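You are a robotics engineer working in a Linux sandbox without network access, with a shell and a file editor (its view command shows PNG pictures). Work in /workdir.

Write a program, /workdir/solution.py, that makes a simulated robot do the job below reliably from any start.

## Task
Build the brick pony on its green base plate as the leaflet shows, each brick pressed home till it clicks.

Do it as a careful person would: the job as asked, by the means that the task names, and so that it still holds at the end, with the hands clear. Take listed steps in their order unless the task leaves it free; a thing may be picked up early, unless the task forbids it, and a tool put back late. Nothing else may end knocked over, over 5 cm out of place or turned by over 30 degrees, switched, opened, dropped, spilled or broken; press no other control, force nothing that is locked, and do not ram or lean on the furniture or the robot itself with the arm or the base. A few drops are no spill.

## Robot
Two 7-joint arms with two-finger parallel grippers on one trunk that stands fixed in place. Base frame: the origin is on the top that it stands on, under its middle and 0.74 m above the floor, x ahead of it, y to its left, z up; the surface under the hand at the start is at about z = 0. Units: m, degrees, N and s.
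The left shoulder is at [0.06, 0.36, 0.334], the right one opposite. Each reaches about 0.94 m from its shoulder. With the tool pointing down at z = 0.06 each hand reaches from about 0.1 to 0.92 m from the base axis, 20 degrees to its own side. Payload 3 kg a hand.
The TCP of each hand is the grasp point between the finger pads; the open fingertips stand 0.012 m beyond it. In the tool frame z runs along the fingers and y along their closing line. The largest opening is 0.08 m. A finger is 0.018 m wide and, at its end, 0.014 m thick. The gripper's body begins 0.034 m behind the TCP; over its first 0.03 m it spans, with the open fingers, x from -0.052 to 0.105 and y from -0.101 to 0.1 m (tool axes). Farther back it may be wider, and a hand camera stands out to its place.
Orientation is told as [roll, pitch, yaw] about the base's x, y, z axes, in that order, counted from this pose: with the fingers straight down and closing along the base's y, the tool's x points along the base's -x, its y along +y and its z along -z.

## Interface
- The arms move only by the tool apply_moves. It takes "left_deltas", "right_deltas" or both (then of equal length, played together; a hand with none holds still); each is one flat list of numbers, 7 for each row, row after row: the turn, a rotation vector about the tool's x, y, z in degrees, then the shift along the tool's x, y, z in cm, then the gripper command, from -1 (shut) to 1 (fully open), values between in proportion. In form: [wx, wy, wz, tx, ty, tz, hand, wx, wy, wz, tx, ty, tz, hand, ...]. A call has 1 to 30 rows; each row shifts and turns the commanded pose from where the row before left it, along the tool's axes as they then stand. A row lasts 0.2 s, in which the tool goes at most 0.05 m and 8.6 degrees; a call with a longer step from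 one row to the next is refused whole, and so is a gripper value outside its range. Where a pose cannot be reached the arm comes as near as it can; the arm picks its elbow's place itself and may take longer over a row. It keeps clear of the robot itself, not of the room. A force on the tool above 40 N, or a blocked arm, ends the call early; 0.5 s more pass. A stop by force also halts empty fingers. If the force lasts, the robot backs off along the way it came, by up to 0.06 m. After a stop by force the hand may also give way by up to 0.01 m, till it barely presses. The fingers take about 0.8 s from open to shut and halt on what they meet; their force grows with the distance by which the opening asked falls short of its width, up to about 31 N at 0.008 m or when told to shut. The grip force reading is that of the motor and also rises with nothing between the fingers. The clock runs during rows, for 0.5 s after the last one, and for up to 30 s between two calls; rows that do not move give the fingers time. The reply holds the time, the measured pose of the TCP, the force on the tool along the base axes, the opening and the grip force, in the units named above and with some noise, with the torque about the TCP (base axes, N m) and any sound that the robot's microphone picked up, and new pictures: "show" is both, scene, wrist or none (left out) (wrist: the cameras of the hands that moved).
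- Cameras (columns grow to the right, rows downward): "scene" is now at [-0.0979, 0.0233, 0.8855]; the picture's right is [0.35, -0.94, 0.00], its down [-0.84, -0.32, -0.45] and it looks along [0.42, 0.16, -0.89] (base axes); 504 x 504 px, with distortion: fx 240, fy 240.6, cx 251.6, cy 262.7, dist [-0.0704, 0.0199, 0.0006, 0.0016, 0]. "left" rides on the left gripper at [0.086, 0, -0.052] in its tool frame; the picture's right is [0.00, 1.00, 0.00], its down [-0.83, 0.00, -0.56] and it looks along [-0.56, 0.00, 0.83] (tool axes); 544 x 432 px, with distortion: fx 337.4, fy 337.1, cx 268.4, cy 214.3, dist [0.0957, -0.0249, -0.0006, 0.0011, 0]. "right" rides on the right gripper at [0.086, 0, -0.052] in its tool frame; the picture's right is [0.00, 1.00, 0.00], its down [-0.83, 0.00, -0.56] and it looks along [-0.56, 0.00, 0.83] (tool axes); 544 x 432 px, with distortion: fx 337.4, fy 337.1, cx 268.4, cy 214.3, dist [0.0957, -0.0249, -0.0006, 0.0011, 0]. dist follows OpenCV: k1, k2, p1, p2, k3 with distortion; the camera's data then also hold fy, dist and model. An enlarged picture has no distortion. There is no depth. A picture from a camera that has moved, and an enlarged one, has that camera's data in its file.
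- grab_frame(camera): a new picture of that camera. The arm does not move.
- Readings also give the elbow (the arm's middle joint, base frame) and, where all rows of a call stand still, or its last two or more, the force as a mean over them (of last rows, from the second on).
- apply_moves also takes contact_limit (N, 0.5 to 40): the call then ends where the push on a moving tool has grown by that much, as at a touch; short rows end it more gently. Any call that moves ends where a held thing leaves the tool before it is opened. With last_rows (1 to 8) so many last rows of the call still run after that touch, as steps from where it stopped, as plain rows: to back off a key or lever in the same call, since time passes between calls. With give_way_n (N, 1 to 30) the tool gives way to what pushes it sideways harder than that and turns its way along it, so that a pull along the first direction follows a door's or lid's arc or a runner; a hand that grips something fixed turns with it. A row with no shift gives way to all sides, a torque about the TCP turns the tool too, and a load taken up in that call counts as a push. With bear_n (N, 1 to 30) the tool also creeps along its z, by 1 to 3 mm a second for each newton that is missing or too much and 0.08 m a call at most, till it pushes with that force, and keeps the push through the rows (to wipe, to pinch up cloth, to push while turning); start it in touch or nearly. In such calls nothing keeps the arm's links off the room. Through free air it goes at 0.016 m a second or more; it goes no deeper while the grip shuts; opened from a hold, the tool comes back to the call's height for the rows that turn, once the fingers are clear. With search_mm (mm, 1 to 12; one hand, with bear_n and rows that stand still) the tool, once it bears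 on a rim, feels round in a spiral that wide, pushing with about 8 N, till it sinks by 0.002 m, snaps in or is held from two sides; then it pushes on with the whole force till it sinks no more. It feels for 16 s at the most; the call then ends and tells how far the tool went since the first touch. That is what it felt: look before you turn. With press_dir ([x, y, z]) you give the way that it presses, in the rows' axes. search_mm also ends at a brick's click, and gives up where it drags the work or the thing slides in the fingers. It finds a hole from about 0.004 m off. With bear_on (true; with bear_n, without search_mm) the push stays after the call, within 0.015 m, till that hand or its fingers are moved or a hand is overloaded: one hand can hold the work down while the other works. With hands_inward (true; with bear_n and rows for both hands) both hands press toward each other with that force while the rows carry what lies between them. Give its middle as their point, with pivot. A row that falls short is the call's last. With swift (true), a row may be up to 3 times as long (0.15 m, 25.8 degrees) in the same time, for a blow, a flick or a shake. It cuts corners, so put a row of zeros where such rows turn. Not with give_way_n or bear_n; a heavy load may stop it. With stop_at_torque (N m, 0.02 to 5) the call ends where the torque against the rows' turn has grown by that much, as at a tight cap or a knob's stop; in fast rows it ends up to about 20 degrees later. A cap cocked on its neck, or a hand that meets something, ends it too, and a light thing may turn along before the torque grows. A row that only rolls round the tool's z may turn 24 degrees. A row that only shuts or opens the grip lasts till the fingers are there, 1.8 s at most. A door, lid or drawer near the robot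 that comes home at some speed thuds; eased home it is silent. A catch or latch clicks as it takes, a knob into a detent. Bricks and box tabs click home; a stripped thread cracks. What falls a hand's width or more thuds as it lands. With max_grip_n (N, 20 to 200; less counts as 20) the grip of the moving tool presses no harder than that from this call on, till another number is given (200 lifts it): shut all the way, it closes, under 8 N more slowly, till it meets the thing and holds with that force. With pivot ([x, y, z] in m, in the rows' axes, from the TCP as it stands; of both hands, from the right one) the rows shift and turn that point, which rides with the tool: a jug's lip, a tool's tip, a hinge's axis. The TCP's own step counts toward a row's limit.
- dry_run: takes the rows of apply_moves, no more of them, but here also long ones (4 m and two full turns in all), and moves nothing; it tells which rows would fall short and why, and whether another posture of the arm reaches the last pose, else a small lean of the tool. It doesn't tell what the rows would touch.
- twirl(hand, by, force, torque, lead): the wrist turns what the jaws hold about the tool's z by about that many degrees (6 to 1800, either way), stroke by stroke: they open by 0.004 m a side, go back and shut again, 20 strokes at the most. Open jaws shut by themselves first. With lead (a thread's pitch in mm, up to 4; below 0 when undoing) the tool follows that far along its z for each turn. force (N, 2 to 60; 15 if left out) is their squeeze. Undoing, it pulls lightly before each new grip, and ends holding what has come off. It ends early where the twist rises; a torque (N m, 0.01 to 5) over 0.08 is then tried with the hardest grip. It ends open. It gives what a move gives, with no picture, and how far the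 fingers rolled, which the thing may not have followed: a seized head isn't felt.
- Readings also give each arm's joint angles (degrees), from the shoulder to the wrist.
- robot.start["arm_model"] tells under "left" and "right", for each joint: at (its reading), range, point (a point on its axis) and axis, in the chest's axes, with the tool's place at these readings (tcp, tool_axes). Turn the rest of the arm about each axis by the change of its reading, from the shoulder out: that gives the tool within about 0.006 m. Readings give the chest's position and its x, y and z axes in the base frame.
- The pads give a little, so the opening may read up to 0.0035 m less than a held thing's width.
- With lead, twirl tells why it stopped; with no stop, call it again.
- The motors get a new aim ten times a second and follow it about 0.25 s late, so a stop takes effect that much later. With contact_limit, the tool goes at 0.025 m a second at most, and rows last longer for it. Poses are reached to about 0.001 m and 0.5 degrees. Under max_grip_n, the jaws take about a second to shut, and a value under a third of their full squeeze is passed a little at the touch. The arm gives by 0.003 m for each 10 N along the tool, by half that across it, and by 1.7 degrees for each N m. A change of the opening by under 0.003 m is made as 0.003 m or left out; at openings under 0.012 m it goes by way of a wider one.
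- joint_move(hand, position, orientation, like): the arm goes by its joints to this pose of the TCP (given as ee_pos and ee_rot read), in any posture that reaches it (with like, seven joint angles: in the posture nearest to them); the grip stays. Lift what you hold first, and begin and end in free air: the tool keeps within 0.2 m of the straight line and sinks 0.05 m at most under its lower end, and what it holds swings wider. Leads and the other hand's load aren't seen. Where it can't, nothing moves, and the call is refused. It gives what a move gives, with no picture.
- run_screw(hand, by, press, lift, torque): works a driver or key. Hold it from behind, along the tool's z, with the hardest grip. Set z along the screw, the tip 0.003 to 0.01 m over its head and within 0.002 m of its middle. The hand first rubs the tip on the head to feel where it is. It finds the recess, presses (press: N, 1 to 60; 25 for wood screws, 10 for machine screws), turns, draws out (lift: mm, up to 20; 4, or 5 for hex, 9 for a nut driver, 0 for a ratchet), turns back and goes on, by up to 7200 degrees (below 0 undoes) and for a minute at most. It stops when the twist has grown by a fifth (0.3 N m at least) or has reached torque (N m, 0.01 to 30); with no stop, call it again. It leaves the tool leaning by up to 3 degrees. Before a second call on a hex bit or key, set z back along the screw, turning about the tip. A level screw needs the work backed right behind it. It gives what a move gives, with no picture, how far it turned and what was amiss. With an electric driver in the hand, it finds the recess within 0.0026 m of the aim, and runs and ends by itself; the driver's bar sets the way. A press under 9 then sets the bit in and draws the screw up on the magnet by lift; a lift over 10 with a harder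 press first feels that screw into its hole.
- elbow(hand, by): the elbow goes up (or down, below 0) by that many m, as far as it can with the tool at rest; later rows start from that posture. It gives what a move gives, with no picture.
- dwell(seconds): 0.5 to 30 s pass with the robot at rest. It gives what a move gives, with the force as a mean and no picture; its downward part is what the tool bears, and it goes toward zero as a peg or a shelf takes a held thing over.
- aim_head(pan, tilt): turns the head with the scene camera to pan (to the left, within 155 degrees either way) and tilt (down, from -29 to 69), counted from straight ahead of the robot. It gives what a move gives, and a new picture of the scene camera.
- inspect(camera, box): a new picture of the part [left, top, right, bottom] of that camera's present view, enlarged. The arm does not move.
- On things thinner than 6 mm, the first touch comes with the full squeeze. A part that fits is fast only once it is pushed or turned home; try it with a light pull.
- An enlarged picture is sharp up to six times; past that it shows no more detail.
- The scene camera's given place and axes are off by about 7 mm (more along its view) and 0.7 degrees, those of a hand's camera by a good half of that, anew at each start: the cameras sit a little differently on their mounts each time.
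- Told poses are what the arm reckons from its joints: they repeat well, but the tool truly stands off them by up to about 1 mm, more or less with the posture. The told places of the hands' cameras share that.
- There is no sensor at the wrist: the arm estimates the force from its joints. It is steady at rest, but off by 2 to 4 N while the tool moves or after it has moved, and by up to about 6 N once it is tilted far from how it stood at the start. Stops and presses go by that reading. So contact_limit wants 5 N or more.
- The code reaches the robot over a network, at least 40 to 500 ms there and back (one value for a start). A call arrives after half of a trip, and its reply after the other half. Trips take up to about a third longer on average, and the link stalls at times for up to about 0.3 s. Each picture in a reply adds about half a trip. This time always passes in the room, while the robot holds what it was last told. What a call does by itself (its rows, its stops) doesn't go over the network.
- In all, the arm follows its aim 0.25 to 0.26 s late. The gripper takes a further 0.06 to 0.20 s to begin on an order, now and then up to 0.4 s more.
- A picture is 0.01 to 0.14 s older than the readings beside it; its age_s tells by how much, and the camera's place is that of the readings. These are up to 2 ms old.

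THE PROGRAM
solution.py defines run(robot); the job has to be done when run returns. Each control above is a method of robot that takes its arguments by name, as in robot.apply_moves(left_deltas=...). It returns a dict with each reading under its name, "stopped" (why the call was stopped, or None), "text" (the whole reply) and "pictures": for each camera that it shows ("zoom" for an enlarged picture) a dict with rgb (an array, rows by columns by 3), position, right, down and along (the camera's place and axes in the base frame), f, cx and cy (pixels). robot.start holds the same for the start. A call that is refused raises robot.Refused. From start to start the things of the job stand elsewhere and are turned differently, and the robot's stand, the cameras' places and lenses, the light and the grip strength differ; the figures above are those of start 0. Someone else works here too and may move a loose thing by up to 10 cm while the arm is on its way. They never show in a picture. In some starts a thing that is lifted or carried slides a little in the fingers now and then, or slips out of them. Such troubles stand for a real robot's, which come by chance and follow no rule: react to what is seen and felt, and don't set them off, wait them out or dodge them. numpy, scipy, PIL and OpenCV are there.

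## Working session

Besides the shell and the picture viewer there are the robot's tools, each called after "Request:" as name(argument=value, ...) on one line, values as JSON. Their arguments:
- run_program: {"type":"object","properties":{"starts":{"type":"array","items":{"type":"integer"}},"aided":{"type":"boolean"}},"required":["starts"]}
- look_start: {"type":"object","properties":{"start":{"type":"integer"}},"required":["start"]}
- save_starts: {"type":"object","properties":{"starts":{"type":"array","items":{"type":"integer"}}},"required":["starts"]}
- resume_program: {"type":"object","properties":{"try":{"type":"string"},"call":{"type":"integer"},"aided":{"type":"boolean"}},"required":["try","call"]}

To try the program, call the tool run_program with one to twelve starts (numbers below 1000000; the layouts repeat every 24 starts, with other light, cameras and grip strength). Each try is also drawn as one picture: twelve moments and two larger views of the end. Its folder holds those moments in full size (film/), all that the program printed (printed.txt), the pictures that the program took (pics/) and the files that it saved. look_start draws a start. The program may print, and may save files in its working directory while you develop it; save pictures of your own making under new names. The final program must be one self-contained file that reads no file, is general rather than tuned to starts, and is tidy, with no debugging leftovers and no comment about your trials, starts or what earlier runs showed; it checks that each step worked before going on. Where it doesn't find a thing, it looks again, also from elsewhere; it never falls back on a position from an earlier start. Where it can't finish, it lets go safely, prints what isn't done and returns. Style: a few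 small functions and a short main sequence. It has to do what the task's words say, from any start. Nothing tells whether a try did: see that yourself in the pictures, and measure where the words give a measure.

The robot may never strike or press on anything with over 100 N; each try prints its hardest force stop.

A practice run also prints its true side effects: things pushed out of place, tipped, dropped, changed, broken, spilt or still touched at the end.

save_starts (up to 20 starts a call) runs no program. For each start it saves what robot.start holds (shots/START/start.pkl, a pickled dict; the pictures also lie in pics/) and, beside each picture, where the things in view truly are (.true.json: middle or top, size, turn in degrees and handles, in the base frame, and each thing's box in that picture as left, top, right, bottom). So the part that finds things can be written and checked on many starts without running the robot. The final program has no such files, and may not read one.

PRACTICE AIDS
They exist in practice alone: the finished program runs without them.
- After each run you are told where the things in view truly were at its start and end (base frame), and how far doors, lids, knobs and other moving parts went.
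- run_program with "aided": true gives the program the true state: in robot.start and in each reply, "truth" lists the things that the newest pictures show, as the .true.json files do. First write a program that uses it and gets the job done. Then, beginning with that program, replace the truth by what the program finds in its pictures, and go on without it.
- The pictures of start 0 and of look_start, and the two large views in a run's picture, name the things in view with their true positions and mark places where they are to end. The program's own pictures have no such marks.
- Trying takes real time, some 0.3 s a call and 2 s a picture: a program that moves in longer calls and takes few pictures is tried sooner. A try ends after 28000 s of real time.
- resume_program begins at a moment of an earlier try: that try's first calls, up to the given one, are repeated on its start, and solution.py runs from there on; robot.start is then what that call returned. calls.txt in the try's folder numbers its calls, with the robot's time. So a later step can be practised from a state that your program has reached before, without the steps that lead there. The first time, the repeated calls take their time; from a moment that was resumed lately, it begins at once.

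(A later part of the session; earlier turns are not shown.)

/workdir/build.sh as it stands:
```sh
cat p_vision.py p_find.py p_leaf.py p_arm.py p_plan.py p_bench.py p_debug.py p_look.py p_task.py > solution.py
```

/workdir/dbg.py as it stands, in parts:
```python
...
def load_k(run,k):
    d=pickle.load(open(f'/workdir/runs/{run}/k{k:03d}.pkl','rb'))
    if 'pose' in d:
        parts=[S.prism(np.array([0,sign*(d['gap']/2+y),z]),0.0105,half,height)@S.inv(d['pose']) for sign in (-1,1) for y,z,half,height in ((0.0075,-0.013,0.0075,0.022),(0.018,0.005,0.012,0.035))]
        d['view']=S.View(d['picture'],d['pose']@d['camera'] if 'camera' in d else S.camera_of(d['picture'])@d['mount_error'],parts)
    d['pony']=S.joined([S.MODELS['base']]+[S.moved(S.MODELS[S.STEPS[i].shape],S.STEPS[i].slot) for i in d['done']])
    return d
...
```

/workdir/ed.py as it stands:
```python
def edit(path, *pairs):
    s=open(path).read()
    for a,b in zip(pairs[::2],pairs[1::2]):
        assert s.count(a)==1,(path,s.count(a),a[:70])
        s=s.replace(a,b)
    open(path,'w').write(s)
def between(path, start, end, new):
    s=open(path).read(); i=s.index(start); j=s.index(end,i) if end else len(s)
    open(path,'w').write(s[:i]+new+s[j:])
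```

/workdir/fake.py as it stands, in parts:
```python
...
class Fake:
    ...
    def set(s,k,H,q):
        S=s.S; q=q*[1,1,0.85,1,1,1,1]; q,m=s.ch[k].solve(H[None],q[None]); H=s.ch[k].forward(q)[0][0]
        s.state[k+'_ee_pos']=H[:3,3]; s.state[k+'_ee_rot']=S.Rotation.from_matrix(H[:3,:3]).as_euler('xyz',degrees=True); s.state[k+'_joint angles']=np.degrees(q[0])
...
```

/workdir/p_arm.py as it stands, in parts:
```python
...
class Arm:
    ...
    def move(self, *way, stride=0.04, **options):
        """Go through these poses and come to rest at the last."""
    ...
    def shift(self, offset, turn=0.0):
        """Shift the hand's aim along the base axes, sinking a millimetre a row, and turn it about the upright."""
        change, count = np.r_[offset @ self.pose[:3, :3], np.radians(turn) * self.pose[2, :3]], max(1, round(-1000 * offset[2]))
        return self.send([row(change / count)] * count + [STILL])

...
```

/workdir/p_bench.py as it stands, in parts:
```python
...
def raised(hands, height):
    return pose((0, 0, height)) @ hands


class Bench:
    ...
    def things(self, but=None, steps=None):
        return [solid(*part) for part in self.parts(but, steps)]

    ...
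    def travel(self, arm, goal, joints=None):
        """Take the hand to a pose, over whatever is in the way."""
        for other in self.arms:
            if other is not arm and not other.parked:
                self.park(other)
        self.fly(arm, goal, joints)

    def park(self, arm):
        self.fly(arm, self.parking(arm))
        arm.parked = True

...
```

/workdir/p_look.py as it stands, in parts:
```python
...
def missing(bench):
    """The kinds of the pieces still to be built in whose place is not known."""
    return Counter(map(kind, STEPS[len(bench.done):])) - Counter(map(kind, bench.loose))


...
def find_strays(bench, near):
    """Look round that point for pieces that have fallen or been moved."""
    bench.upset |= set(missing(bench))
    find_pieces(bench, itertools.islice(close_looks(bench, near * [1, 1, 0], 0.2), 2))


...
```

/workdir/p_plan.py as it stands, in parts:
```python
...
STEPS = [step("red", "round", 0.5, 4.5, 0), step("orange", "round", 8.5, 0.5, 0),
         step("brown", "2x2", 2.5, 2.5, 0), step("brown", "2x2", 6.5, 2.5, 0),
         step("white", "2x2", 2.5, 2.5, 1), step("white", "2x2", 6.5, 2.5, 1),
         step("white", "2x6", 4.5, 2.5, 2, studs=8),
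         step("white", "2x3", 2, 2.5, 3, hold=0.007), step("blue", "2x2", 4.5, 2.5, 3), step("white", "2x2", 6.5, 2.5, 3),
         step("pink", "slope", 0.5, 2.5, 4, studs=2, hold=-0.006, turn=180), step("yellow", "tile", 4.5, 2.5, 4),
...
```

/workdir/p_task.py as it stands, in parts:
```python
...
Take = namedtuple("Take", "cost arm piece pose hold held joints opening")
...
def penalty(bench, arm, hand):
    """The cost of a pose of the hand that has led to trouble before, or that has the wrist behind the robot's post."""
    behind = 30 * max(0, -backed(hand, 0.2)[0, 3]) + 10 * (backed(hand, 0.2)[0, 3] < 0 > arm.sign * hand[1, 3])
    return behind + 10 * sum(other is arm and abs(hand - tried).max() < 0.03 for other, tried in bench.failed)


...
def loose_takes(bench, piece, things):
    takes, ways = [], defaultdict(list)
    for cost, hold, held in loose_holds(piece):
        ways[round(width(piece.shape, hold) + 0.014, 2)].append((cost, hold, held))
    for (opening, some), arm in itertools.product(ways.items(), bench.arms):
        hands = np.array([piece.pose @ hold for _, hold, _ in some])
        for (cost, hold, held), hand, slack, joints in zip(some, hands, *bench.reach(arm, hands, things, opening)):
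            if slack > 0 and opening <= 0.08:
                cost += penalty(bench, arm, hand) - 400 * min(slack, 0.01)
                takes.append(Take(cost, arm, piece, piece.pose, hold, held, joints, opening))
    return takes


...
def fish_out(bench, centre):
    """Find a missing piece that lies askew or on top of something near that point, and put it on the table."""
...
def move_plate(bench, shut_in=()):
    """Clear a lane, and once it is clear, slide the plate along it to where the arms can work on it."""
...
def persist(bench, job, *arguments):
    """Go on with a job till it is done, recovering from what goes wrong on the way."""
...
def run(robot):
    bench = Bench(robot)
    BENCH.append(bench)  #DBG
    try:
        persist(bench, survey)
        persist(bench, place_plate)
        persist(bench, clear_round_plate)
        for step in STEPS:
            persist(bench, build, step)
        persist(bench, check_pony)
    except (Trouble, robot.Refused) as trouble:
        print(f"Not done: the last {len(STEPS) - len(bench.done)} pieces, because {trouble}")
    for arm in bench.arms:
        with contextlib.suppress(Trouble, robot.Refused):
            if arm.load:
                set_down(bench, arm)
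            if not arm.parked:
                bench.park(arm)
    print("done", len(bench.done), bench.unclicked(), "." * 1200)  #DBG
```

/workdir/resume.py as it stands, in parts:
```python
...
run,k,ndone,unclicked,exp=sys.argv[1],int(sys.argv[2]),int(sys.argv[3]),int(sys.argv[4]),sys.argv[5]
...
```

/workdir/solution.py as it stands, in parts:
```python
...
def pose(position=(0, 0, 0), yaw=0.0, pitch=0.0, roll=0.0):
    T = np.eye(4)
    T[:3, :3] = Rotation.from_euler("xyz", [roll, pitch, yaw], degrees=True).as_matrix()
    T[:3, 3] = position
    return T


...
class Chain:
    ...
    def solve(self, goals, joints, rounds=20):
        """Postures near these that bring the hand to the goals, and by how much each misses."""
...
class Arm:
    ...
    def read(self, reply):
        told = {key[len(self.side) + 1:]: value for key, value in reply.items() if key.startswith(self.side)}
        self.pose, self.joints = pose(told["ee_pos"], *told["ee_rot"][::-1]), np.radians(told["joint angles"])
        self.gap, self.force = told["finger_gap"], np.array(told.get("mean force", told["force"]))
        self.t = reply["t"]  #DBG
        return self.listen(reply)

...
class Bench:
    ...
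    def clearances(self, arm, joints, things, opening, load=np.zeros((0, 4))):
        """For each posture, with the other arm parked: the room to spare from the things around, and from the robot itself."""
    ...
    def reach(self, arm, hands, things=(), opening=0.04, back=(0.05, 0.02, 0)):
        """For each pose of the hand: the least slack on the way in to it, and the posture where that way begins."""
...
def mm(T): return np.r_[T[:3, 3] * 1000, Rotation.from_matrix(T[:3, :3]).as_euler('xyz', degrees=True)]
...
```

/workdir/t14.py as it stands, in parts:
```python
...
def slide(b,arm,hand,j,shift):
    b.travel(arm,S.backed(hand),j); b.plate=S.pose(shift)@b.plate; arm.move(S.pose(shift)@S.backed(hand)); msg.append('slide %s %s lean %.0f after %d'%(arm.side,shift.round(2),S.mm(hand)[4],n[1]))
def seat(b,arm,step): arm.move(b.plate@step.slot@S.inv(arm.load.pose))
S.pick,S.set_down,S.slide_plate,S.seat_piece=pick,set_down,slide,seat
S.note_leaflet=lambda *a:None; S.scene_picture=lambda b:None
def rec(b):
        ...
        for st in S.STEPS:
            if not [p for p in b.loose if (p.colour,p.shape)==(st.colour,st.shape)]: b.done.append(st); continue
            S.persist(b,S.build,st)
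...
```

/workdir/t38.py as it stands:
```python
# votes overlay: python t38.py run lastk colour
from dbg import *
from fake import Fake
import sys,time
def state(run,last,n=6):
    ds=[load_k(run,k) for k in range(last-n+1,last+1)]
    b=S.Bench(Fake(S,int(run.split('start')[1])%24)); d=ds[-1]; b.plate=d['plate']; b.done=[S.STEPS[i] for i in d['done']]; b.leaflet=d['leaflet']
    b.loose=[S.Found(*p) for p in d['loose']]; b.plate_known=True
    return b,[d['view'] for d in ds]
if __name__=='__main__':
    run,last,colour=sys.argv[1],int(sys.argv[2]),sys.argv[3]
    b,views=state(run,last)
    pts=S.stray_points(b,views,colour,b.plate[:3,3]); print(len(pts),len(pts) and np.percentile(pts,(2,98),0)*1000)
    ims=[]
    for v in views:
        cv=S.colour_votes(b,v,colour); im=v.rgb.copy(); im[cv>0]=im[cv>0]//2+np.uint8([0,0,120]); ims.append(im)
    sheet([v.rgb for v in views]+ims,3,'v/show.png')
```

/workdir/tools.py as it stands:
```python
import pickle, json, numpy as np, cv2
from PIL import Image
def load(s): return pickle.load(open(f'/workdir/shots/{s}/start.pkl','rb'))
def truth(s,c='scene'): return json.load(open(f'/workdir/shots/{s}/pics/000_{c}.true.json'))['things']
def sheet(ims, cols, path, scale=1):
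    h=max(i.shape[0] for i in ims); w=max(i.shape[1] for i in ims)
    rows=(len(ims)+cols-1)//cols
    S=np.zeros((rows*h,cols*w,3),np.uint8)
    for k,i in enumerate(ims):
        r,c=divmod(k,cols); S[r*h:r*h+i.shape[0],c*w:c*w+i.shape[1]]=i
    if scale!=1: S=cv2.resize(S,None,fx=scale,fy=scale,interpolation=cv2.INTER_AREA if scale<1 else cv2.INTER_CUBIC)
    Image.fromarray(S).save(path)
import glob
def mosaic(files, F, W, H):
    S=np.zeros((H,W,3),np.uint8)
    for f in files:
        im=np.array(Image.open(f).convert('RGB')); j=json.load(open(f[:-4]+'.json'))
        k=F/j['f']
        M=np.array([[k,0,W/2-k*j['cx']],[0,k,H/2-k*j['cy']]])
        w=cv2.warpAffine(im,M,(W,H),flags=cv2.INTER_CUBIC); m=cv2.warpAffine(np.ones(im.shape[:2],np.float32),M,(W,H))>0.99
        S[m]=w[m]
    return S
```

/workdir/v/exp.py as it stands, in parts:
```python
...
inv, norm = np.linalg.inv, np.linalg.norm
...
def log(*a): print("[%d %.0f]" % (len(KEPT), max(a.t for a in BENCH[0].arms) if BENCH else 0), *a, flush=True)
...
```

```bash
cd /workdir && export OMP_NUM_THREADS=1 && head -30 runs/036_start49/printed.txt | cut -c1-130; cat > x4.py <<'E'
def experiment(bench):
    bench.upset |= set(missing(bench))
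    try: fish_out(bench, bench.plate[:3, 3])
    except Trouble as e: log("TROUBLE", e)
    for step in STEPS[len(bench.done):len(bench.done) + 1]:
        persist(bench, build, step)
    for arm in bench.arms:
        if not arm.parked: bench.park(arm)
    print("done", len(bench.done), bench.unclicked(), "." * 1200)
E
python resume.py 034_start51 108 13 0 x4.py; grep " 129[0-9]\.[0-9] s" runs/034_start51/calls.txt;  grep " 176[0-9]\.[0-9] s" runs/034_start54/calls.txt
```

```text
[0 1270] again brown 2x2 [19.2  0.   6.4] 123 1
[0 1285] borne [-0.58 -0.11 -3.    0.   -0.3   0.15] [ 1.1  -1.45 11.28] 1
[0 1288] told ['heard: click']
[0 1288] borne [-5.43 -0.13 -4.8   0.7  -0.5   0.05] [ 0.95 -2.64 17.17] 0
[0 1291] === step 16 white slope
[0 1291] pick white slope 0 right [397.54 -22.5   18.     0.     0.    45.55] hold [-6.  0. 18.  0.  0.  0.]
[1 1297] piece [ 0.48 -0.18  0.   -0.   -0.   -0.54] 0.82
[1 1297] colours {'white': 0.24, 'pink': 0.0}
[1 1303] grip 0.031 [ 0.06 -0.42  0.1  -0.1   0.1   0.09] [ 2.3  -1.64 -0.76]
[2 1309] held [ 0.55 -0.03 -0.15 -0.04 -0.07  0.54] 0.84
[2 1309] plate [-1.82  0.01 -0.45 -0.55 -0.06 -0.28] 0.82 near [-0.22  0.03 -0.02] 0.82
[3 1312] plate [ 0.18  0.11 -0.12 -0.51 -0.11 -0.01] 0.81 near [-0.16 -0.03 -0.05] 0.82
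[3 1315]   miss 1 [0.05 0.19 0.48] -0.14 [0.07 0.14] [1.5 0.  0.4]
[3 1317]   push [0.   0.03 2.32 0.07 0.14 0.14] [-0.6 -1.   3. ]
[3 1318]   push [ 0.13 -0.03  1.92  0.07  0.14  0.14] [-1.2 -1.3  3.9]
[3 1319]   push [ 0.37 -0.16  0.51  0.07  0.14  0.14] [ 0.3 -1.2  4. ]
[3 1320] told ['heard: click']
[3 1320]   push [ 0.25  0.01 -0.07  0.07  0.04  0.14] [ 0.5 -0.4  4.8]
[3 1321] seen 0 [ 2.2 -0.1  4.3]
[3 1324] === step 17 pink plate
[3 1324] pick pink plate 0 right [202.13 -11.04  12.6   -0.    -0.    -3.54] hold [ 0.   0.  12.6  0.   0.   0. ]
[4 1333] piece [-1.1   1.05 -0.   -0.   -0.   -0.02] 0.90
[4 1333] colours {'pink': 0.98}
[4 1338] grip 0.0307 [ 0.18  0.34  0.2  -0.1  -0.1  -0.25] [-0.25 -0.94 -0.8 ]
[5 1345] held [ 0.31 -0.07 -0.09 -0.08 -0.05  0.23] 0.83
[5 1345] plate [ 0.12 -0.72 -0.1  -0.61 -0.04 -0.05] 0.82 near [ 0.17  0.01 -0.01] 0.80
[6 1349] plate [-0.37  0.21 -0.2  -0.5   0.03  0.04] 0.83 near [0.41 0.1  0.02] 0.83
[6 1352]   miss 1 [-0.05  0.25 -0.04] -0.18 [0.13 0.11] [ 0.1 -0.6  1. ]
[6 1354]   push [-0.25  0.05  3.34  0.13  0.01  0.08] [ 0.8 -0.3  3.7]
[6 1355]   push [-0.04 -0.02  2.94  0.03  0.01  0.08] [-0.2 -1.9  8.5]
605 1292.9 s apply_moves
606 1293.2 s grab_frame
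607 1297.6 s dry_run
880 1764.0 s apply_moves
881 1764.2 s grab_frame
```

Request:
resume_program(try="034_start51", call=606)

```text
start 51: the program ran to its end; ended at 1530 s after 90 calls; force stops 0; side effects: none; picture: runs/037_start51/film.png
truly, at the start (base frame, m): green base plate middle [0.408, -0.104, 0.005], turned -5.0 degrees; orange round brick middle [0.391, 0.379, 0.012], turned 69.0 degrees; red round brick middle [0.136, 0.048, 0.012], turned 61.0 degrees; brown two-by-two brick middle [0.347, 0.488, 0.012], turned -114.0 degrees; brown two-by-two brick middle [0.372, 0.059, 0.012], turned 12.0 degrees; white two-by-two brick middle [0.014, -0.151, 0.012], turned -3.0 degrees; white two-by-two brick middle [0.128, -0.147, 0.012], turned 71.0 degrees; white two-by-six brick middle [0.228, 0.061, 0.012], turned 169.0 degrees; white two-by-three brick middle [0.105, 0.187, 0.012], turned -11.0 degrees; blue two-by-two brick middle [0.275, -0.021, 0.012], turned 101.0 degrees; white two-by-two brick middle [0.464, 0.206, 0.012], turned 132.0 degrees; yellow two-by-two building tile middle [0.267, -0.075, 0.003], turned 64.0 degrees; white two-by-two brick middle [0.219, 0.338, 0.012], turned 13.0 degrees; white two-by-three brick middle [0.323, 0.433, 0.012], turned 0.0 degrees; pink two-by-two sloped brick middle [0.475, 0.36, 0.012], turned -17.0 degrees; white one-by-two brick middle [0.379, 0.233, 0.012], turned 78.0 degrees
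truly, at the end (base frame, m): green base plate middle [0.408, -0.109, 0.005], turned -5.0 degrees; orange round brick middle [0.347, -0.072, 0.018], turned -5.0 degrees; red round brick middle [0.469, -0.146, 0.018], turned -95.0 degrees; brown two-by-two brick middle [0.377, -0.106, 0.018], turned 175.0 degrees; white two-by-two brick middle [0.377, -0.106, 0.095], turned 175.0 degrees; white two-by-two brick middle [0.377, -0.106, 0.037], turned -95.0 degrees; white two-by-six brick middle [0.408, -0.109, 0.057], turned 175.0 degrees; white two-by-three brick middle [0.369, -0.105, 0.114], turned -5.0 degrees; yellow two-by-two building tile middle [0.408, -0.109, 0.087], turned 85.0 degrees; white two-by-two brick middle [0.377, -0.106, 0.076], turned 85.0 degrees; white two-by-three brick middle [0.448, -0.112, 0.076], turned -5.0 degrees; pink two-by-two sloped brick middle [0.473, -0.114, 0.095], turned -5.0 degrees; white one-by-two brick middle [0.379, 0.233, 0.012], turned 78.0 degrees; white two-by-two sloped brick middle [0.335, -0.212, 0.012], turned -97.0 degrees; pink two-by-two building plate middle [0.418, 0.134, 0.005], turned -65.0 degrees; white round brick middle [0.232, 0.194, 0.012], turned 144.0 degrees
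}
[12 1470]   found white 2x3 0 [276.74  -2.51  -0.     0.     0.   141.47] 93
[13 1479]   confirmed [('white', '2x3', 0, 128)]
[13 1479] === step 13 white 2x3
[13 1479] pick white 2x3 0 left [283.03  -6.8   18.    -0.    -0.   -38.58] hold [ -7.   0.  18.   0.   0. 180.]
[14 1486] piece [-0.61  0.05  0.    0.   -0.    0.04] 0.89
[14 1486] colours {'white': 0.24}
[14 1492] grip 0.031 [-0.35 -0.   -0.8   0.1  -0.1  -0.26] [-1.03 -0.6   0.77]
[15 1498] held [-0.14  0.14  0.09 -0.04  0.32 -0.2 ] 0.79
[15 1498] plate [-0.66 -0.72 -0.09  0.23 -0.06 -0.39] 0.70 near [-1.   -0.01 -0.01] 0.65
[16 1502] plate [ 0.05 -0.38 -0.38  0.25 -0.09 -0.03] 0.72 near [-0.16  0.03  0.  ] 0.64
[16 1505]   miss 1 [-0.43  0.08  0.17] -0.21 [-0.01 -0.32] [ 0.4 -1.7  0.7]
[16 1506]   push [-0.18  0.31  3.82  0.09 -0.22  0.21] [-1.   1.7  5.1]
[16 1508]   push [-0.29  0.37  3.82 -0.01 -0.22  0.21] [-1.4  2.1  5.6]
[16 1509]   push [-0.41  0.59  3.52  0.09 -0.22  0.21] [-1.9  2.6  7.2]
[16 1510]   push [-0.58  0.7   1.99  0.19 -0.02  0.21] [0.  0.7 8.1]
[16 1512] told ['heard: click']
[16 1512]   push [-0.56  0.8   0.81  0.19 -0.12  0.21] [-0.6  1.4 10.9]
[16 1513] seen 0 [ 0.8 -1.8  5.7]
[16 1530] elbow 0.033 [-32.4 -46.2 -34.4] [-58.3 -38.5 -14. ] [-75.17 -37.34  -0.  ] [ 0.01 -0.41 -0.  ] 1.7
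done 14 0 ................................................................................................................................................................................................................................................................................................................................................................................................................................................................................................................................................................................................................................................................................................................................................................................................................................................................................................................................................................................................................................................................................................................................................................................................................................................
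```

```bash
cd /workdir && export OMP_NUM_THREADS=1 && head -22 runs/037_start51/printed.txt | cut -c1-130; cat > x5.py <<'E'
def experiment(bench):
    find_strays(bench, np.array([0.45, 0.21, 0]))
    log("takes", len(loose_takes(bench, bench.loose[0], bench.things(bench.loose[0]))))
    try: move_plate(bench, bench.loose[:1])
    except Trouble as e: log("TROUBLE", e)
    for step in STEPS[len(bench.done):len(bench.done) + 1]:
        persist(bench, build, step)
    for arm in bench.arms:
        if not arm.parked: bench.park(arm)
    print("done", len(bench.done), bench.unclicked(), "." * 1200)
E
python resume.py 034_start54 135 19 0 x5.py
```

```text
[1 1307] elbow 0.009 [ 58.8 -28.1 -29.1] [ 51.6 -26.6 -21.4] [ 29.79 -24.81   2.17] [ 0.04 -0.09 -0.1 ] 1.3
[6 1338] fish white 2x3 6 1935 [390.57 -90.86  11.   447.57 -63.86  59.  ] 160
[6 1338] pick white 2x3 0 right [419.07 -70.36  27.    -0.    15.    90.  ] hold [ 7.  0. 16.  0. 15.  0.]
[7 1378] grip 0.0482 [ 0.02  0.67 -0.2  -0.05  0.1  -0.19] [-0.47 -0.61  1.17]
[8 1379] set down [344.13  25.6   15.8   -0.    15.    53.62] piece [340.    20.    -0.     0.     0.    53.62]
[9 1396] missing {('white', '2x3'): 1}
[9 1396]   found white 2x3 3 [327.94   4.69  15.8   90.    -0.   139.08] 41
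[10 1404]   confirmed [('white', '2x3', 3, 69)]
[10 1404] === step 13 white 2x3
[10 1404] pick white 2x3 3 left [335.27  14.29  19.6    0.    46.    49.3 ] hold [  0.     3.8   11.65   0.   -44.   -90.  ]
[10 1422] elbow 0.075 [-16.6 -55.9 -44.4] [-57.9 -38.4 -14.2] [-75.18 -37.34   0.  ] [0.3  0.33 0.2 ] 2.0
[11 1433] piece [-0.25 -0.82  0.   -0.   -0.   -0.41] 0.85
[11 1433] colours {'white': 0.24}
[11 1440] grip 0.0475 [-0.2   0.18  0.08 -0.09  0.2  -0.2 ] [ 0.59 -2.72  0.18]
[11 1441] set down [ 282.96    3.71   15.43    0.    -32.   -128.57] piece [282.01   2.53   3.29  12.     0.   -38.57]
[11 1456] elbow 0.011 [-7.5 26.  53.8] [-0.5 22.9 48. ] [ 5.49 20.77 42.45] [-0.13  0.36 -0.15] 1.3
[12 1470] missing {('white', '2x3'): 1}
[12 1470]   found white 2x3 0 [276.74  -2.51  -0.     0.     0.   141.47] 93
[13 1479]   confirmed [('white', '2x3', 0, 128)]
[13 1479] === step 13 white 2x3
[13 1479] pick white 2x3 0 left [283.03  -6.8   18.    -0.    -0.   -38.58] hold [ -7.   0.  18.   0.   0. 180.]
[14 1486] piece [-0.61  0.05  0.    0.   -0.    0.04] 0.89
```

Request:
resume_program(try="034_start54", call=881)

```text
start 54: the program ran to its end; ended at 2009 s after 98 calls; force stops 0; side effects: none; picture: runs/038_start54/film.png
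truly, at the start (base frame, m): green base plate middle [0.306, 0.141, 0.005], turned -92.0 degrees; orange round brick middle [0.235, 0.329, 0.012], turned -8.0 degrees; brown two-by-two brick middle [0.432, 0.059, 0.012], turned 96.0 degrees; white two-by-two brick middle [0.198, -0.285, 0.012], turned 116.0 degrees; white two-by-two brick middle [0.31, -0.266, 0.012], turned -163.0 degrees; white two-by-six brick middle [0.399, -0.185, 0.012], turned 23.0 degrees; white two-by-three brick middle [0.326, 0.415, 0.012], turned 34.0 degrees; blue two-by-two brick middle [0.263, -0.194, 0.012], turned -10.0 degrees; pink two-by-two sloped brick middle [0.283, -0.013, 0.012], turned 71.0 degrees; yellow two-by-two building tile middle [0.33, -0.101, 0.003], turned 82.0 degrees; white two-by-two brick middle [0.079, 0.14, 0.012], turned -115.0 degrees; white two-by-three brick middle [0.409, 0.144, 0.012], turned 77.0 degrees; pink two-by-two sloped brick middle [0.192, 0.153, 0.012], turned -130.0 degrees; white one-by-two brick middle [0.424, 0.4, 0.012], turned 79.0 degrees; white two-by-two sloped brick middle [0.161, -0.188, 0.012], turned -37.0 degrees; pink two-by-two building plate middle [0.434, -0.003, 0.005], turned 90.0 degrees
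truly, at the end (base frame, m): green base plate middle [0.271, 0.111, 0.005], turned -96.0 degrees; orange round brick middle [0.31, 0.172, 0.018], turned 174.0 degrees; red round brick middle [0.233, 0.051, 0.018], turned 174.0 degrees; brown two-by-two brick middle [0.275, 0.143, 0.018], turned 84.0 degrees; brown two-by-two brick middle [0.268, 0.08, 0.018], turned -6.0 degrees; white two-by-two brick middle [0.275, 0.143, 0.037], turned 84.0 degrees; white two-by-two brick middle [0.268, 0.08, 0.037], turned 174.0 degrees; white two-by-six brick middle [0.271, 0.111, 0.057], turned 84.0 degrees; white two-by-three brick middle [0.276, 0.151, 0.114], turned -96.0 degrees; blue two-by-two brick middle [0.271, 0.111, 0.076], turned -6.0 degrees; white two-by-two brick middle [0.275, 0.143, 0.076], turned -96.0 degrees; pink two-by-two sloped brick middle [0.273, 0.128, 0.134], turned -96.0 degrees; yellow two-by-two building tile middle [0.271, 0.111, 0.087], turned 84.0 degrees; white two-by-two brick middle [0.275, 0.143, 0.095], turned 84.0 degrees; white two-by-three brick middle [0.267, 0.072, 0.076], turned -96.0 degrees; pink two-by-two sloped brick middle [0.264, 0.048, 0.095], turned -97.0 degrees
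0.     0.    -0.    -0.02 173.83]
[11 1952] plate seen [272.73 111.64   0.9   -0.27  -0.05  83.53] 0.6644971097864535 0.3678595660964534
[11 1952] === step 19 white peg
[11 1952] pick white peg 0 right [340.   -40.    18.     0.     0.    -6.17] hold [  0.   0.  18.   0.   0. -90.]
[12 1968] piece [-1.05 -0.93  0.   -0.    0.   -1.31] 0.85
[12 1968] colours {'white': 0.24}
[12 1973] grip 0.015 [ 0.38  0.1   0.1   0.1  -0.3  -0.12] [ 0.56  1.53 -0.96]
[13 1980] swung? [ 0.5  -0.08 -0.36  0.01  1.64 -0.01] 0.50 0.47
[13 1980] held [-0.04 -0.1   0.1  -0.01  0.05 -0.  ] 0.47
[13 1980] plate [-1.07  1.28  0.68  0.02  0.24  0.05] 0.74 near [ 0.04 -0.09  0.08] 0.75
[14 1984] plate [ 0.12 -0.36  0.78 -0.07  0.2   0.02] 0.77 near [ 0.1  -0.18  0.07] 0.74
[14 1987]   miss 1 [ 0.35 -0.2   0.34] -0.00 [-0.12 -0.17] [ 1.7  2.4 -0.2]
[14 1989]   push [ 0.03  0.46  2.86 -0.12 -0.17  0.03] [ 0.6 -0.9  3. ]
[14 1990]   push [ 0.27  0.19  1.96 -0.12 -0.17  0.03] [ 0.2 -0.7  3.2]
[14 1991]   push [ 0.25  0.38  1.26 -0.12 -0.17  0.03] [ 0.1 -1.1  4.6]
[14 1992] told ['heard: click']
[14 1992]   push [ 0.27  0.32 -0.34 -0.02 -0.17  0.03] [-1.1  0.3  3.5]
[14 1994] seen 0 [0.6 2.5 3.6]
[14 2009] elbow 0.024 [-38.  -43.9 -30.1] [-57.2 -38.9 -14.8] [-75.2  -37.35   0.01] [0.08 0.29 0.4 ] 1.4
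done 20 0 ................................................................................................................................................................................................................................................................................................................................................................................................................................................................................................................................................................................................................................................................................................................................................................................................................................................................................................................................................................................................................................................................................................................................................................................................................................................
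```

```bash
cd /workdir && head -50 runs/038_start54/printed.txt | cut -c1-150
```

```text
[1 1770] missing {('white', 'peg'): 1}
solution.py:1058: UserWarning: Gimbal lock detected. Setting third angle to zero since it is not possible to uniquely determine all angles.
  find_pieces(bench, itertools.islice(close_looks(bench, near * [1, 1, 0], 0.2), 2))
[1 1770]   found white peg 2 [450.6  211.28   7.49 -71.68 -90.     0.  ] 19
[2 1776]   confirmed [('white', 'peg', 2, 20)]
[2 1776] takes 0
[2 1776] slide left [336.1   72.12  27.5    0.    38.   -62.71] [-0.05 -0.03  0.  ]
[2 1799] bearing [336.4  71.5  25.8  -0.1  37.9 -62.7] [ 3.74 -2.76 10.03]
[2 1801] slid [290.4  46.3  25.5   0.2  37.8 -62.5] [ 7.   1.6 10.6]
[3 1807] plate seen [265.92 123.21   0.5    0.27  -0.86  85.33] 0.7602162402202903 0.3948846667488993
[3 1807] === step 19 white peg
[3 1807] pick white peg 2 right [447.77 220.86  19.38   0.    56.   138.03] hold [  11.89    0.     11.65  -34.85  -28.97 -161.36]
[3 1824] elbow 0.021 [-41.2 -43.2 -28.1] [-60.8 -38.6 -12.2] [-75.21 -37.34  -0.  ] [ 0.09 -0.7   0.4 ] 1.4
[3 1824] fly right [416.95 248.58  47.33   0.    56.   138.03] trials 99 lack 0.0432 True h 0.35 [ 0.1  -0.08  0.26 -0.18 -0.02  0.24  0.07 -0.05 -0.1
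[3 1848] posture right [ 54.8  75.9  36.3  53.5 -81.8 101.5 -43.3] [ 94.01  76.75 -40.83  58.54  -9.99  77.59 -61.32]
[4 1848] piece [ 1.45  1.05  0.   -0.    0.    1.17] 0.79
[4 1848] colours {'white': 0.24}
[4 1854] grip 0.015 [-0.26 -0.64  0.56 -0.18 -0.2   0.05] [0.12 3.59 1.51]
[4 1855] set down [358.59 -32.52  15.85   0.   -22.    83.6 ] piece [359.67 -22.93   1.56   0.   -12.   -96.4 ]
[4 1855] fly right [356.51 -51.13  62.21   0.   -22.    83.6 ] trials 22 lack 0.0016 True h 0.35 [ 0.21 -0.12  0.09  0.   -0.    0.02  0.02  0.   -0.0
[5 1886] missing {('white', 'peg'): 1}
[5 1886]   found white peg 0 [362.07 -30.61   0.     0.     0.    -0.74] 16
[6 1892]   confirmed [('white', 'peg', 0, 19)]
[6 1892] === step 19 white peg
[6 1892] pick white peg 0 right [361.49 -30.39  18.    -0.     0.    -1.94] hold [  0.   0.  18.   0.   0. -90.]
[7 1899] piece [-0.04 -0.33  0.   -0.    0.   -1.93] 0.85
[7 1899] colours {'white': 0.25}
[7 1904] grip 0.015 [-0.52  0.01 -0.1  -0.2  -0.1  -0.03] [2.85 2.6  0.53]
[8 1911] swung? [ 0.33 -0.12 -0.31  0.03  0.91  0.02] 0.67 0.61
[8 1911] held [ 0.14 -0.16 -0.18  0.02  0.09  0.  ] 0.61
[8 1911] plate [-2.03 -5.21  0.21 -0.76  0.22  1.07] 0.10
[8 1911] TROUBLE the pony is not where it was
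[9 1922] elbow 0.008 [28.1 21.6 43.2] [35.9 19.3 34.2] [66.94 16.3   0.  ] [0.04 0.04 0.22] 1.2
[10 1922] plate seen [272.98 111.48   0.9   -0.29  -0.04  83.61] 0.6923873158988124 0.420111077063098
[10 1922] set down [339.77 -40.64  18.08   0.    -0.09  83.83] piece [340.   -40.     0.    -0.    -0.02 173.83]
[11 1952] plate seen [272.73 111.64   0.9   -0.27  -0.05  83.53] 0.6644971097864535 0.3678595660964534
[11 1952] === step 19 white peg
[11 1952] pick white peg 0 right [340.   -40.    18.     0.     0.    -6.17] hold [  0.   0.  18.   0.   0. -90.]
[12 1968] piece [-1.05 -0.93  0.   -0.    0.   -1.31] 0.85
[12 1968] colours {'white': 0.24}
[12 1973] grip 0.015 [ 0.38  0.1   0.1   0.1  -0.3  -0.12] [ 0.56  1.53 -0.96]
[13 1980] swung? [ 0.5  -0.08 -0.36  0.01  1.64 -0.01] 0.50 0.47
[13 1980] held [-0.04 -0.1   0.1  -0.01  0.05 -0.  ] 0.47
[13 1980] plate [-1.07  1.28  0.68  0.02  0.24  0.05] 0.74 near [ 0.04 -0.09  0.08] 0.75
[14 1984] plate [ 0.12 -0.36  0.78 -0.07  0.2   0.02] 0.77 near [ 0.1  -0.18  0.07] 0.74
[14 1987]   miss 1 [ 0.35 -0.2   0.34] -0.00 [-0.12 -0.17] [ 1.7  2.4 -0.2]
[14 1989]   push [ 0.03  0.46  2.86 -0.12 -0.17  0.03] [ 0.6 -0.9  3. ]
[14 1990]   push [ 0.27  0.19  1.96 -0.12 -0.17  0.03] [ 0.2 -0.7  3.2]
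[14 1991]   push [ 0.25  0.38  1.26 -0.12 -0.17  0.03] [ 0.1 -1.1  4.6]
[14 1992] told ['heard: click']
```

```bash
cd /workdir && export OMP_NUM_THREADS=1 && sh build.sh && cat > t67.py <<'E'
from t38 import *
from solution import *
b,views=state('038_start54',3,1); p=b.loose[0]; p.rest=2
b.plate=load_k('038_start54',4)['plate']
takes=sorted(loose_takes(b,p,b.things(p)),key=lambda k:k.cost)
for k in takes[:12]:
    h=k.pose@k.hold; print('%.1f'%k.cost,k.arm.side,mm(h),'%.1f'%(1000*b.reach(k.arm,h[None],b.things(p),k.opening)[0][0]),b.clearances(k.arm,k.arm.chain.solve(h[None],k.joints[None])[0],b.things(p),k.opening).ravel()*1000)
q=np.radians([[54.8,75.9,36.3,53.5,-81.8,101.5,-43.3]]); arm=b.arms[1]
print(b.clearances(arm,q,b.things(p),0.03)*1000); h=takes[0].pose@takes[0].hold
print(b.clearances(arm,arm.chain.solve(h[None],q)[0],b.things(p),0.03)*1000)
E
python t67.py 2>/dev/null
```

```text
-5.4 right [447.77 220.86  19.38   0.    56.   138.03] 0.3 [ 0.69 14.94]
-5.2 right [446.28 222.2   19.38   0.    56.   138.03] 1.2 [ 2.38 14.61]
-4.8 right [444.8  223.53  19.38   0.    56.   138.03] 1.3 [ 4.07 14.28]
-2.4 right [447.77 220.86  12.6   -0.    -0.    18.03] 6.0 [ 6.03 45.46]
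-2.4 left [447.77 220.86  12.6   -0.    -0.    18.03] 5.9 [ 5.88 34.83]
-0.9 right [447.77 220.86  12.6   -0.    -0.     3.03] 6.0 [ 6.04 45.47]
-0.9 left [447.77 220.86  12.6   -0.    -0.     3.03] 5.9 [ 5.89 34.83]
0.6 right [447.77 220.86  12.6   -0.    -0.   -11.97] 6.1 [ 6.05 45.47]
0.6 left [447.77 220.86  12.6   -0.    -0.   -11.97] 5.9 [ 5.91 34.84]
[[16.17]
 [ 9.6 ]]
[[-13.85]
 [ 23.78]]
```

View /workdir/runs/038_start54/film.png

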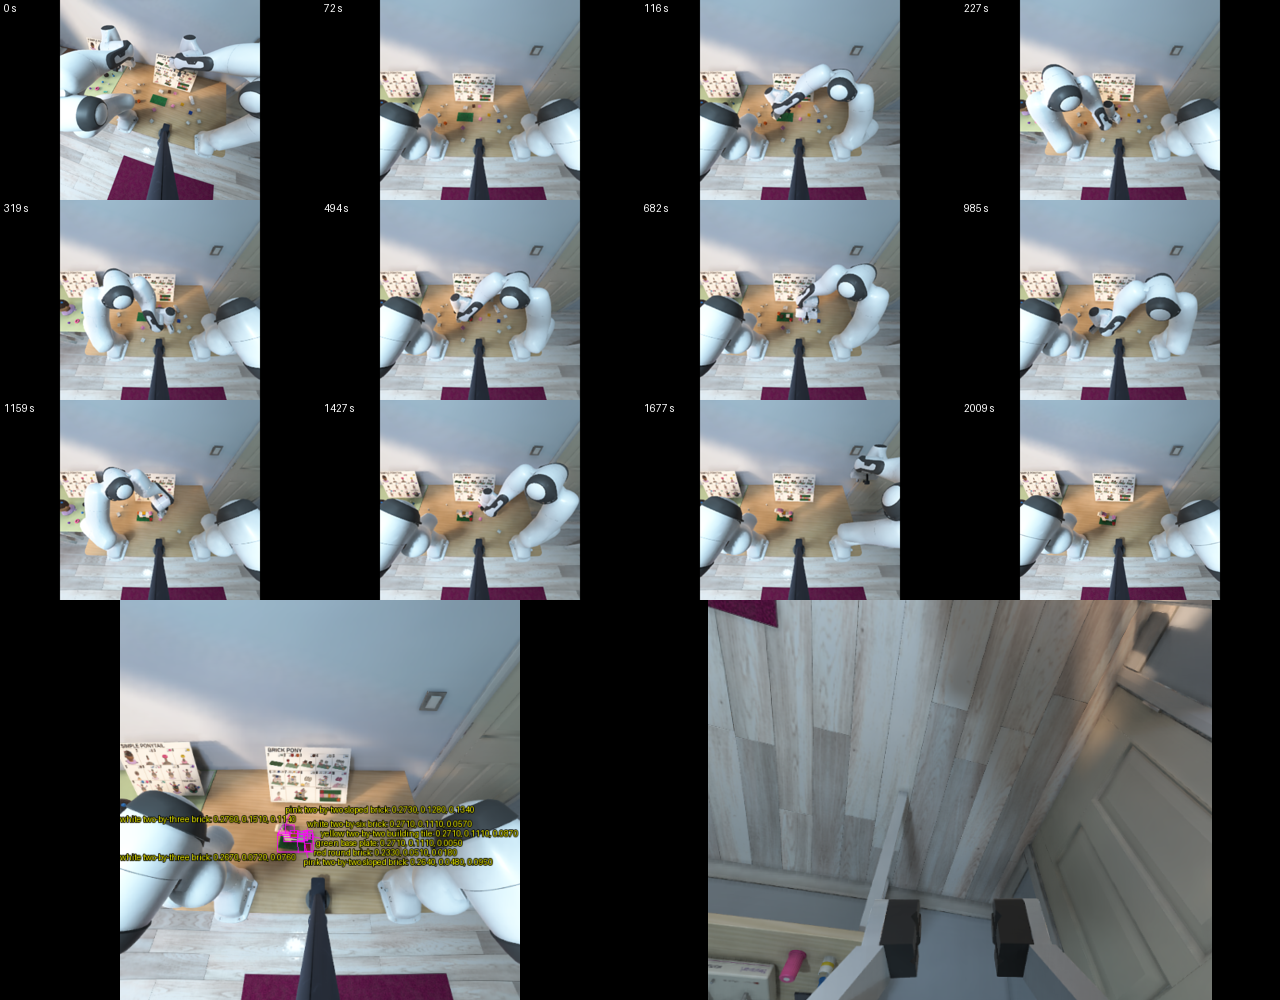

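```bash
cd /workdir && export OMP_NUM_THREADS=1 && python - <<'E'
from ed import *
edit('p_task.py','''                cost += penalty(bench, arm, hand) - 400 * min(slack, 0.01)
                takes.append(Take(cost, arm, piece, piece.pose''','''                cost += penalty(bench, arm, hand) - 400 * min(slack, 0.01) + 6 * (slack < 0.002)
                takes.append(Take(cost, arm, piece, piece.pose''')
E
cat build.sh; cat > clean.py <<'E'
"""python clean.py [out] : the final file, without the debugging lines"""
import re,sys,ast
parts='p_vision p_find p_leaf p_arm p_plan p_bench p_look p_task'.split()
src=''.join(open(p+'.py').read() for p in parts)
lines=[l for l in src.split('\n') if '#DBG' not in l and not re.match(r'\s*(if .*: )?log\(',l)]
out='\n'.join(lines); tree=ast.parse(out)
open(sys.argv[1] if len(sys.argv)>1 else 'solution.py','w').write(out)
# names defined but never used, names used but never defined
import builtins,collections
loads=collections.Counter(n.id for n in ast.walk(tree) if isinstance(n,ast.Name) and isinstance(n.ctx,ast.Load))
attrs={n.attr for n in ast.walk(tree) if isinstance(n,ast.Attribute) and isinstance(n.ctx,ast.Load)}
defs=set()
for n in ast.walk(tree):
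    if isinstance(n,(ast.FunctionDef,ast.ClassDef)): defs.add(n.name)
    elif isinstance(n,ast.Name) and isinstance(n.ctx,ast.Store): defs.add(n.id)
    elif isinstance(n,ast.arg): defs.add(n.arg)
    elif isinstance(n,ast.alias): defs.add(n.asname or n.name)
    elif isinstance(n,ast.ExceptHandler) and n.name: defs.add(n.name)
print('undefined',[k for k in loads if k not in defs and not hasattr(builtins,k)])
print('unused',[k for k in defs if k not in loads and k not in attrs and k not in('_','run','__init__')])
print('unused attrs',{n.attr for n in ast.walk(tree) if isinstance(n,ast.Attribute) and isinstance(n.ctx,ast.Store)}-attrs)
for f in ast.walk(tree):
    if isinstance(f,ast.FunctionDef):
        st={n.id for n in ast.walk(f) if isinstance(n,ast.Name) and isinstance(n.ctx,ast.Store)}|{a.arg for a in f.args.args}
        ld={n.id for n in ast.walk(f) if isinstance(n,ast.Name) and isinstance(n.ctx,ast.Load)}
        if st-ld-{'_','self'}: print('  in',f.name,st-ld-{'_','self'})
print(len(lines),'lines; longest',max(map(len,lines)),'; over 140:',sum(len(l)>140 for l in lines))
E
python clean.py v/clean.py; sh build.sh; (timeout 500 python t14.py 0 12 7 > a.txt & timeout 500 python t14.py 18 21 3 > b.txt; wait); grep -v "fly" a.txt b.txt
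```

```text
cat p_vision.py p_find.py p_leaf.py p_arm.py p_plan.py p_bench.py p_debug.py p_look.py p_task.py > solution.py
undefined []
unused []
unused attrs set()
1674 lines; longest 154 ; over 140: 7
Traceback (most recent call last):
  File "/workdir/t14.py", line 35, in <module>
    S.persist(b,S.build,st)
    ~~~~~~~~~^^^^^^^^^^^^^^
  File "/workdir/solution.py", line 1704, in persist
    if job(bench, *arguments):
       ~~~^^^^^^^^^^^^^^^^^^^
  File "/workdir/solution.py", line 1630, in build
    mount(bench, take.arm, step)
    ~~~~~^^^^^^^^^^^^^^^^^^^^^^^
  File "/workdir/solution.py", line 1599, in mount
    view = arm.look()
  File "/workdir/solution.py", line 608, in look
    picture, = self.listen(self.robot.grab_frame(camera=self.side))["pictures"].values()
                           ^^^^^^^^^^^^^^^^^^^^^
AttributeError: 'Fake' object has no attribute 'grab_frame'
Traceback (most recent call last):
  File "/workdir/t14.py", line 35, in <module>
    S.persist(b,S.build,st)
    ~~~~~~~~~^^^^^^^^^^^^^^
  File "/workdir/solution.py", line 1704, in persist
    if job(bench, *arguments):
       ~~~^^^^^^^^^^^^^^^^^^^
  File "/workdir/solution.py", line 1630, in build
    mount(bench, take.arm, step)
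    ~~~~~^^^^^^^^^^^^^^^^^^^^^^^
  File "/workdir/solution.py", line 1599, in mount
    view = arm.look()
  File "/workdir/solution.py", line 608, in look
    picture, = self.listen(self.robot.grab_frame(camera=self.side))["pictures"].values()
                           ^^^^^^^^^^^^^^^^^^^^^
AttributeError: 'Fake' object has no attribute 'grab_frame'
```

```bash
cd /workdir && export OMP_NUM_THREADS=1 && python - <<'E'
from ed import *
edit('t14.py','''def seat(b,arm,step): arm.move(b.plate@step.slot@S.inv(arm.load.pose))
S.pick,S.set_down,S.slide_plate,S.seat_piece=''','''def seat(b,arm,step):
    H=b.plate@step.slot@S.inv(arm.load.pose); b.failed.append((arm,H)); b.travel(arm,S.raised(H,0.032)); b.failed.pop(); b.done.append(step); arm.load=None; b.sounds['click']=len(b.done)
S.pick,S.set_down,S.slide_plate,S.mount=''',"b.done.append(st); continue","b.done.append(st); b.sounds['click']+=1; continue",
"'slide %s %s lean %.0f after %d'%(arm.side,shift.round(2),S.mm(hand)[4],n[1])","'slide %s %s at %s after %d'%(arm.side,shift.round(2),S.mm(S.inv(b.plate)@S.pose(shift)@hand).round(),n[1])")
E
(timeout 560 python t14.py 0 12 7 > a.txt & timeout 560 python t14.py 18 21 3 > b.txt; wait); grep -v "fly" a.txt b.txt
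```

```text
a.txt:0 relays 7 ['slide right [ 0.19 -0.18  0.  ] at [ -0. -40.  27.   0.  38. -45.] after 3', 'cleared 0'] sim 419 119s
a.txt:12 relays 11 ['slide right [ 0.13 -0.17  0.  ] at [ -0. -40.  27.   0.  38. -90.] after 3', 'cleared 0'] sim 513 119s
a.txt:7 relays 11 ['slide left [0.02 0.17 0.  ] at [30.  0. 24.  0.  0. 30.] after 1', 'cleared 0'] sim 546 128s
b.txt:18 relays 9 ['slide left [0.   0.16 0.  ] at [ -0.   0.  24.   0.   0. -45.] after 2', 'cleared 0'] sim 450 140s
b.txt:21 relays 9 ['slide left [ 0.08  0.01 -0.  ] at [-0.  0. 26. -0. 15.  0.] after 0', 'cleared 0'] sim 372 87s
b.txt:3 relays 8 ['cleared 0'] sim 421 80s
```

```bash
cd /workdir && sed -i 's/"\." \* 1200)  #DBG/"." * 2350)  #DBG/' p_task.py && sh build.sh && cat > tr.sh <<'E'
for d in runs/$1_start*; do echo "== $d"; grep "TROUBLE\|pop\|passed its limit\|again\|fish\|ot done\|slide\|posture\|^done" $d/printed.txt | sed 's/\.\.\.\.*//' | cut -c1-140; done
E
```

```text
(no output)
```

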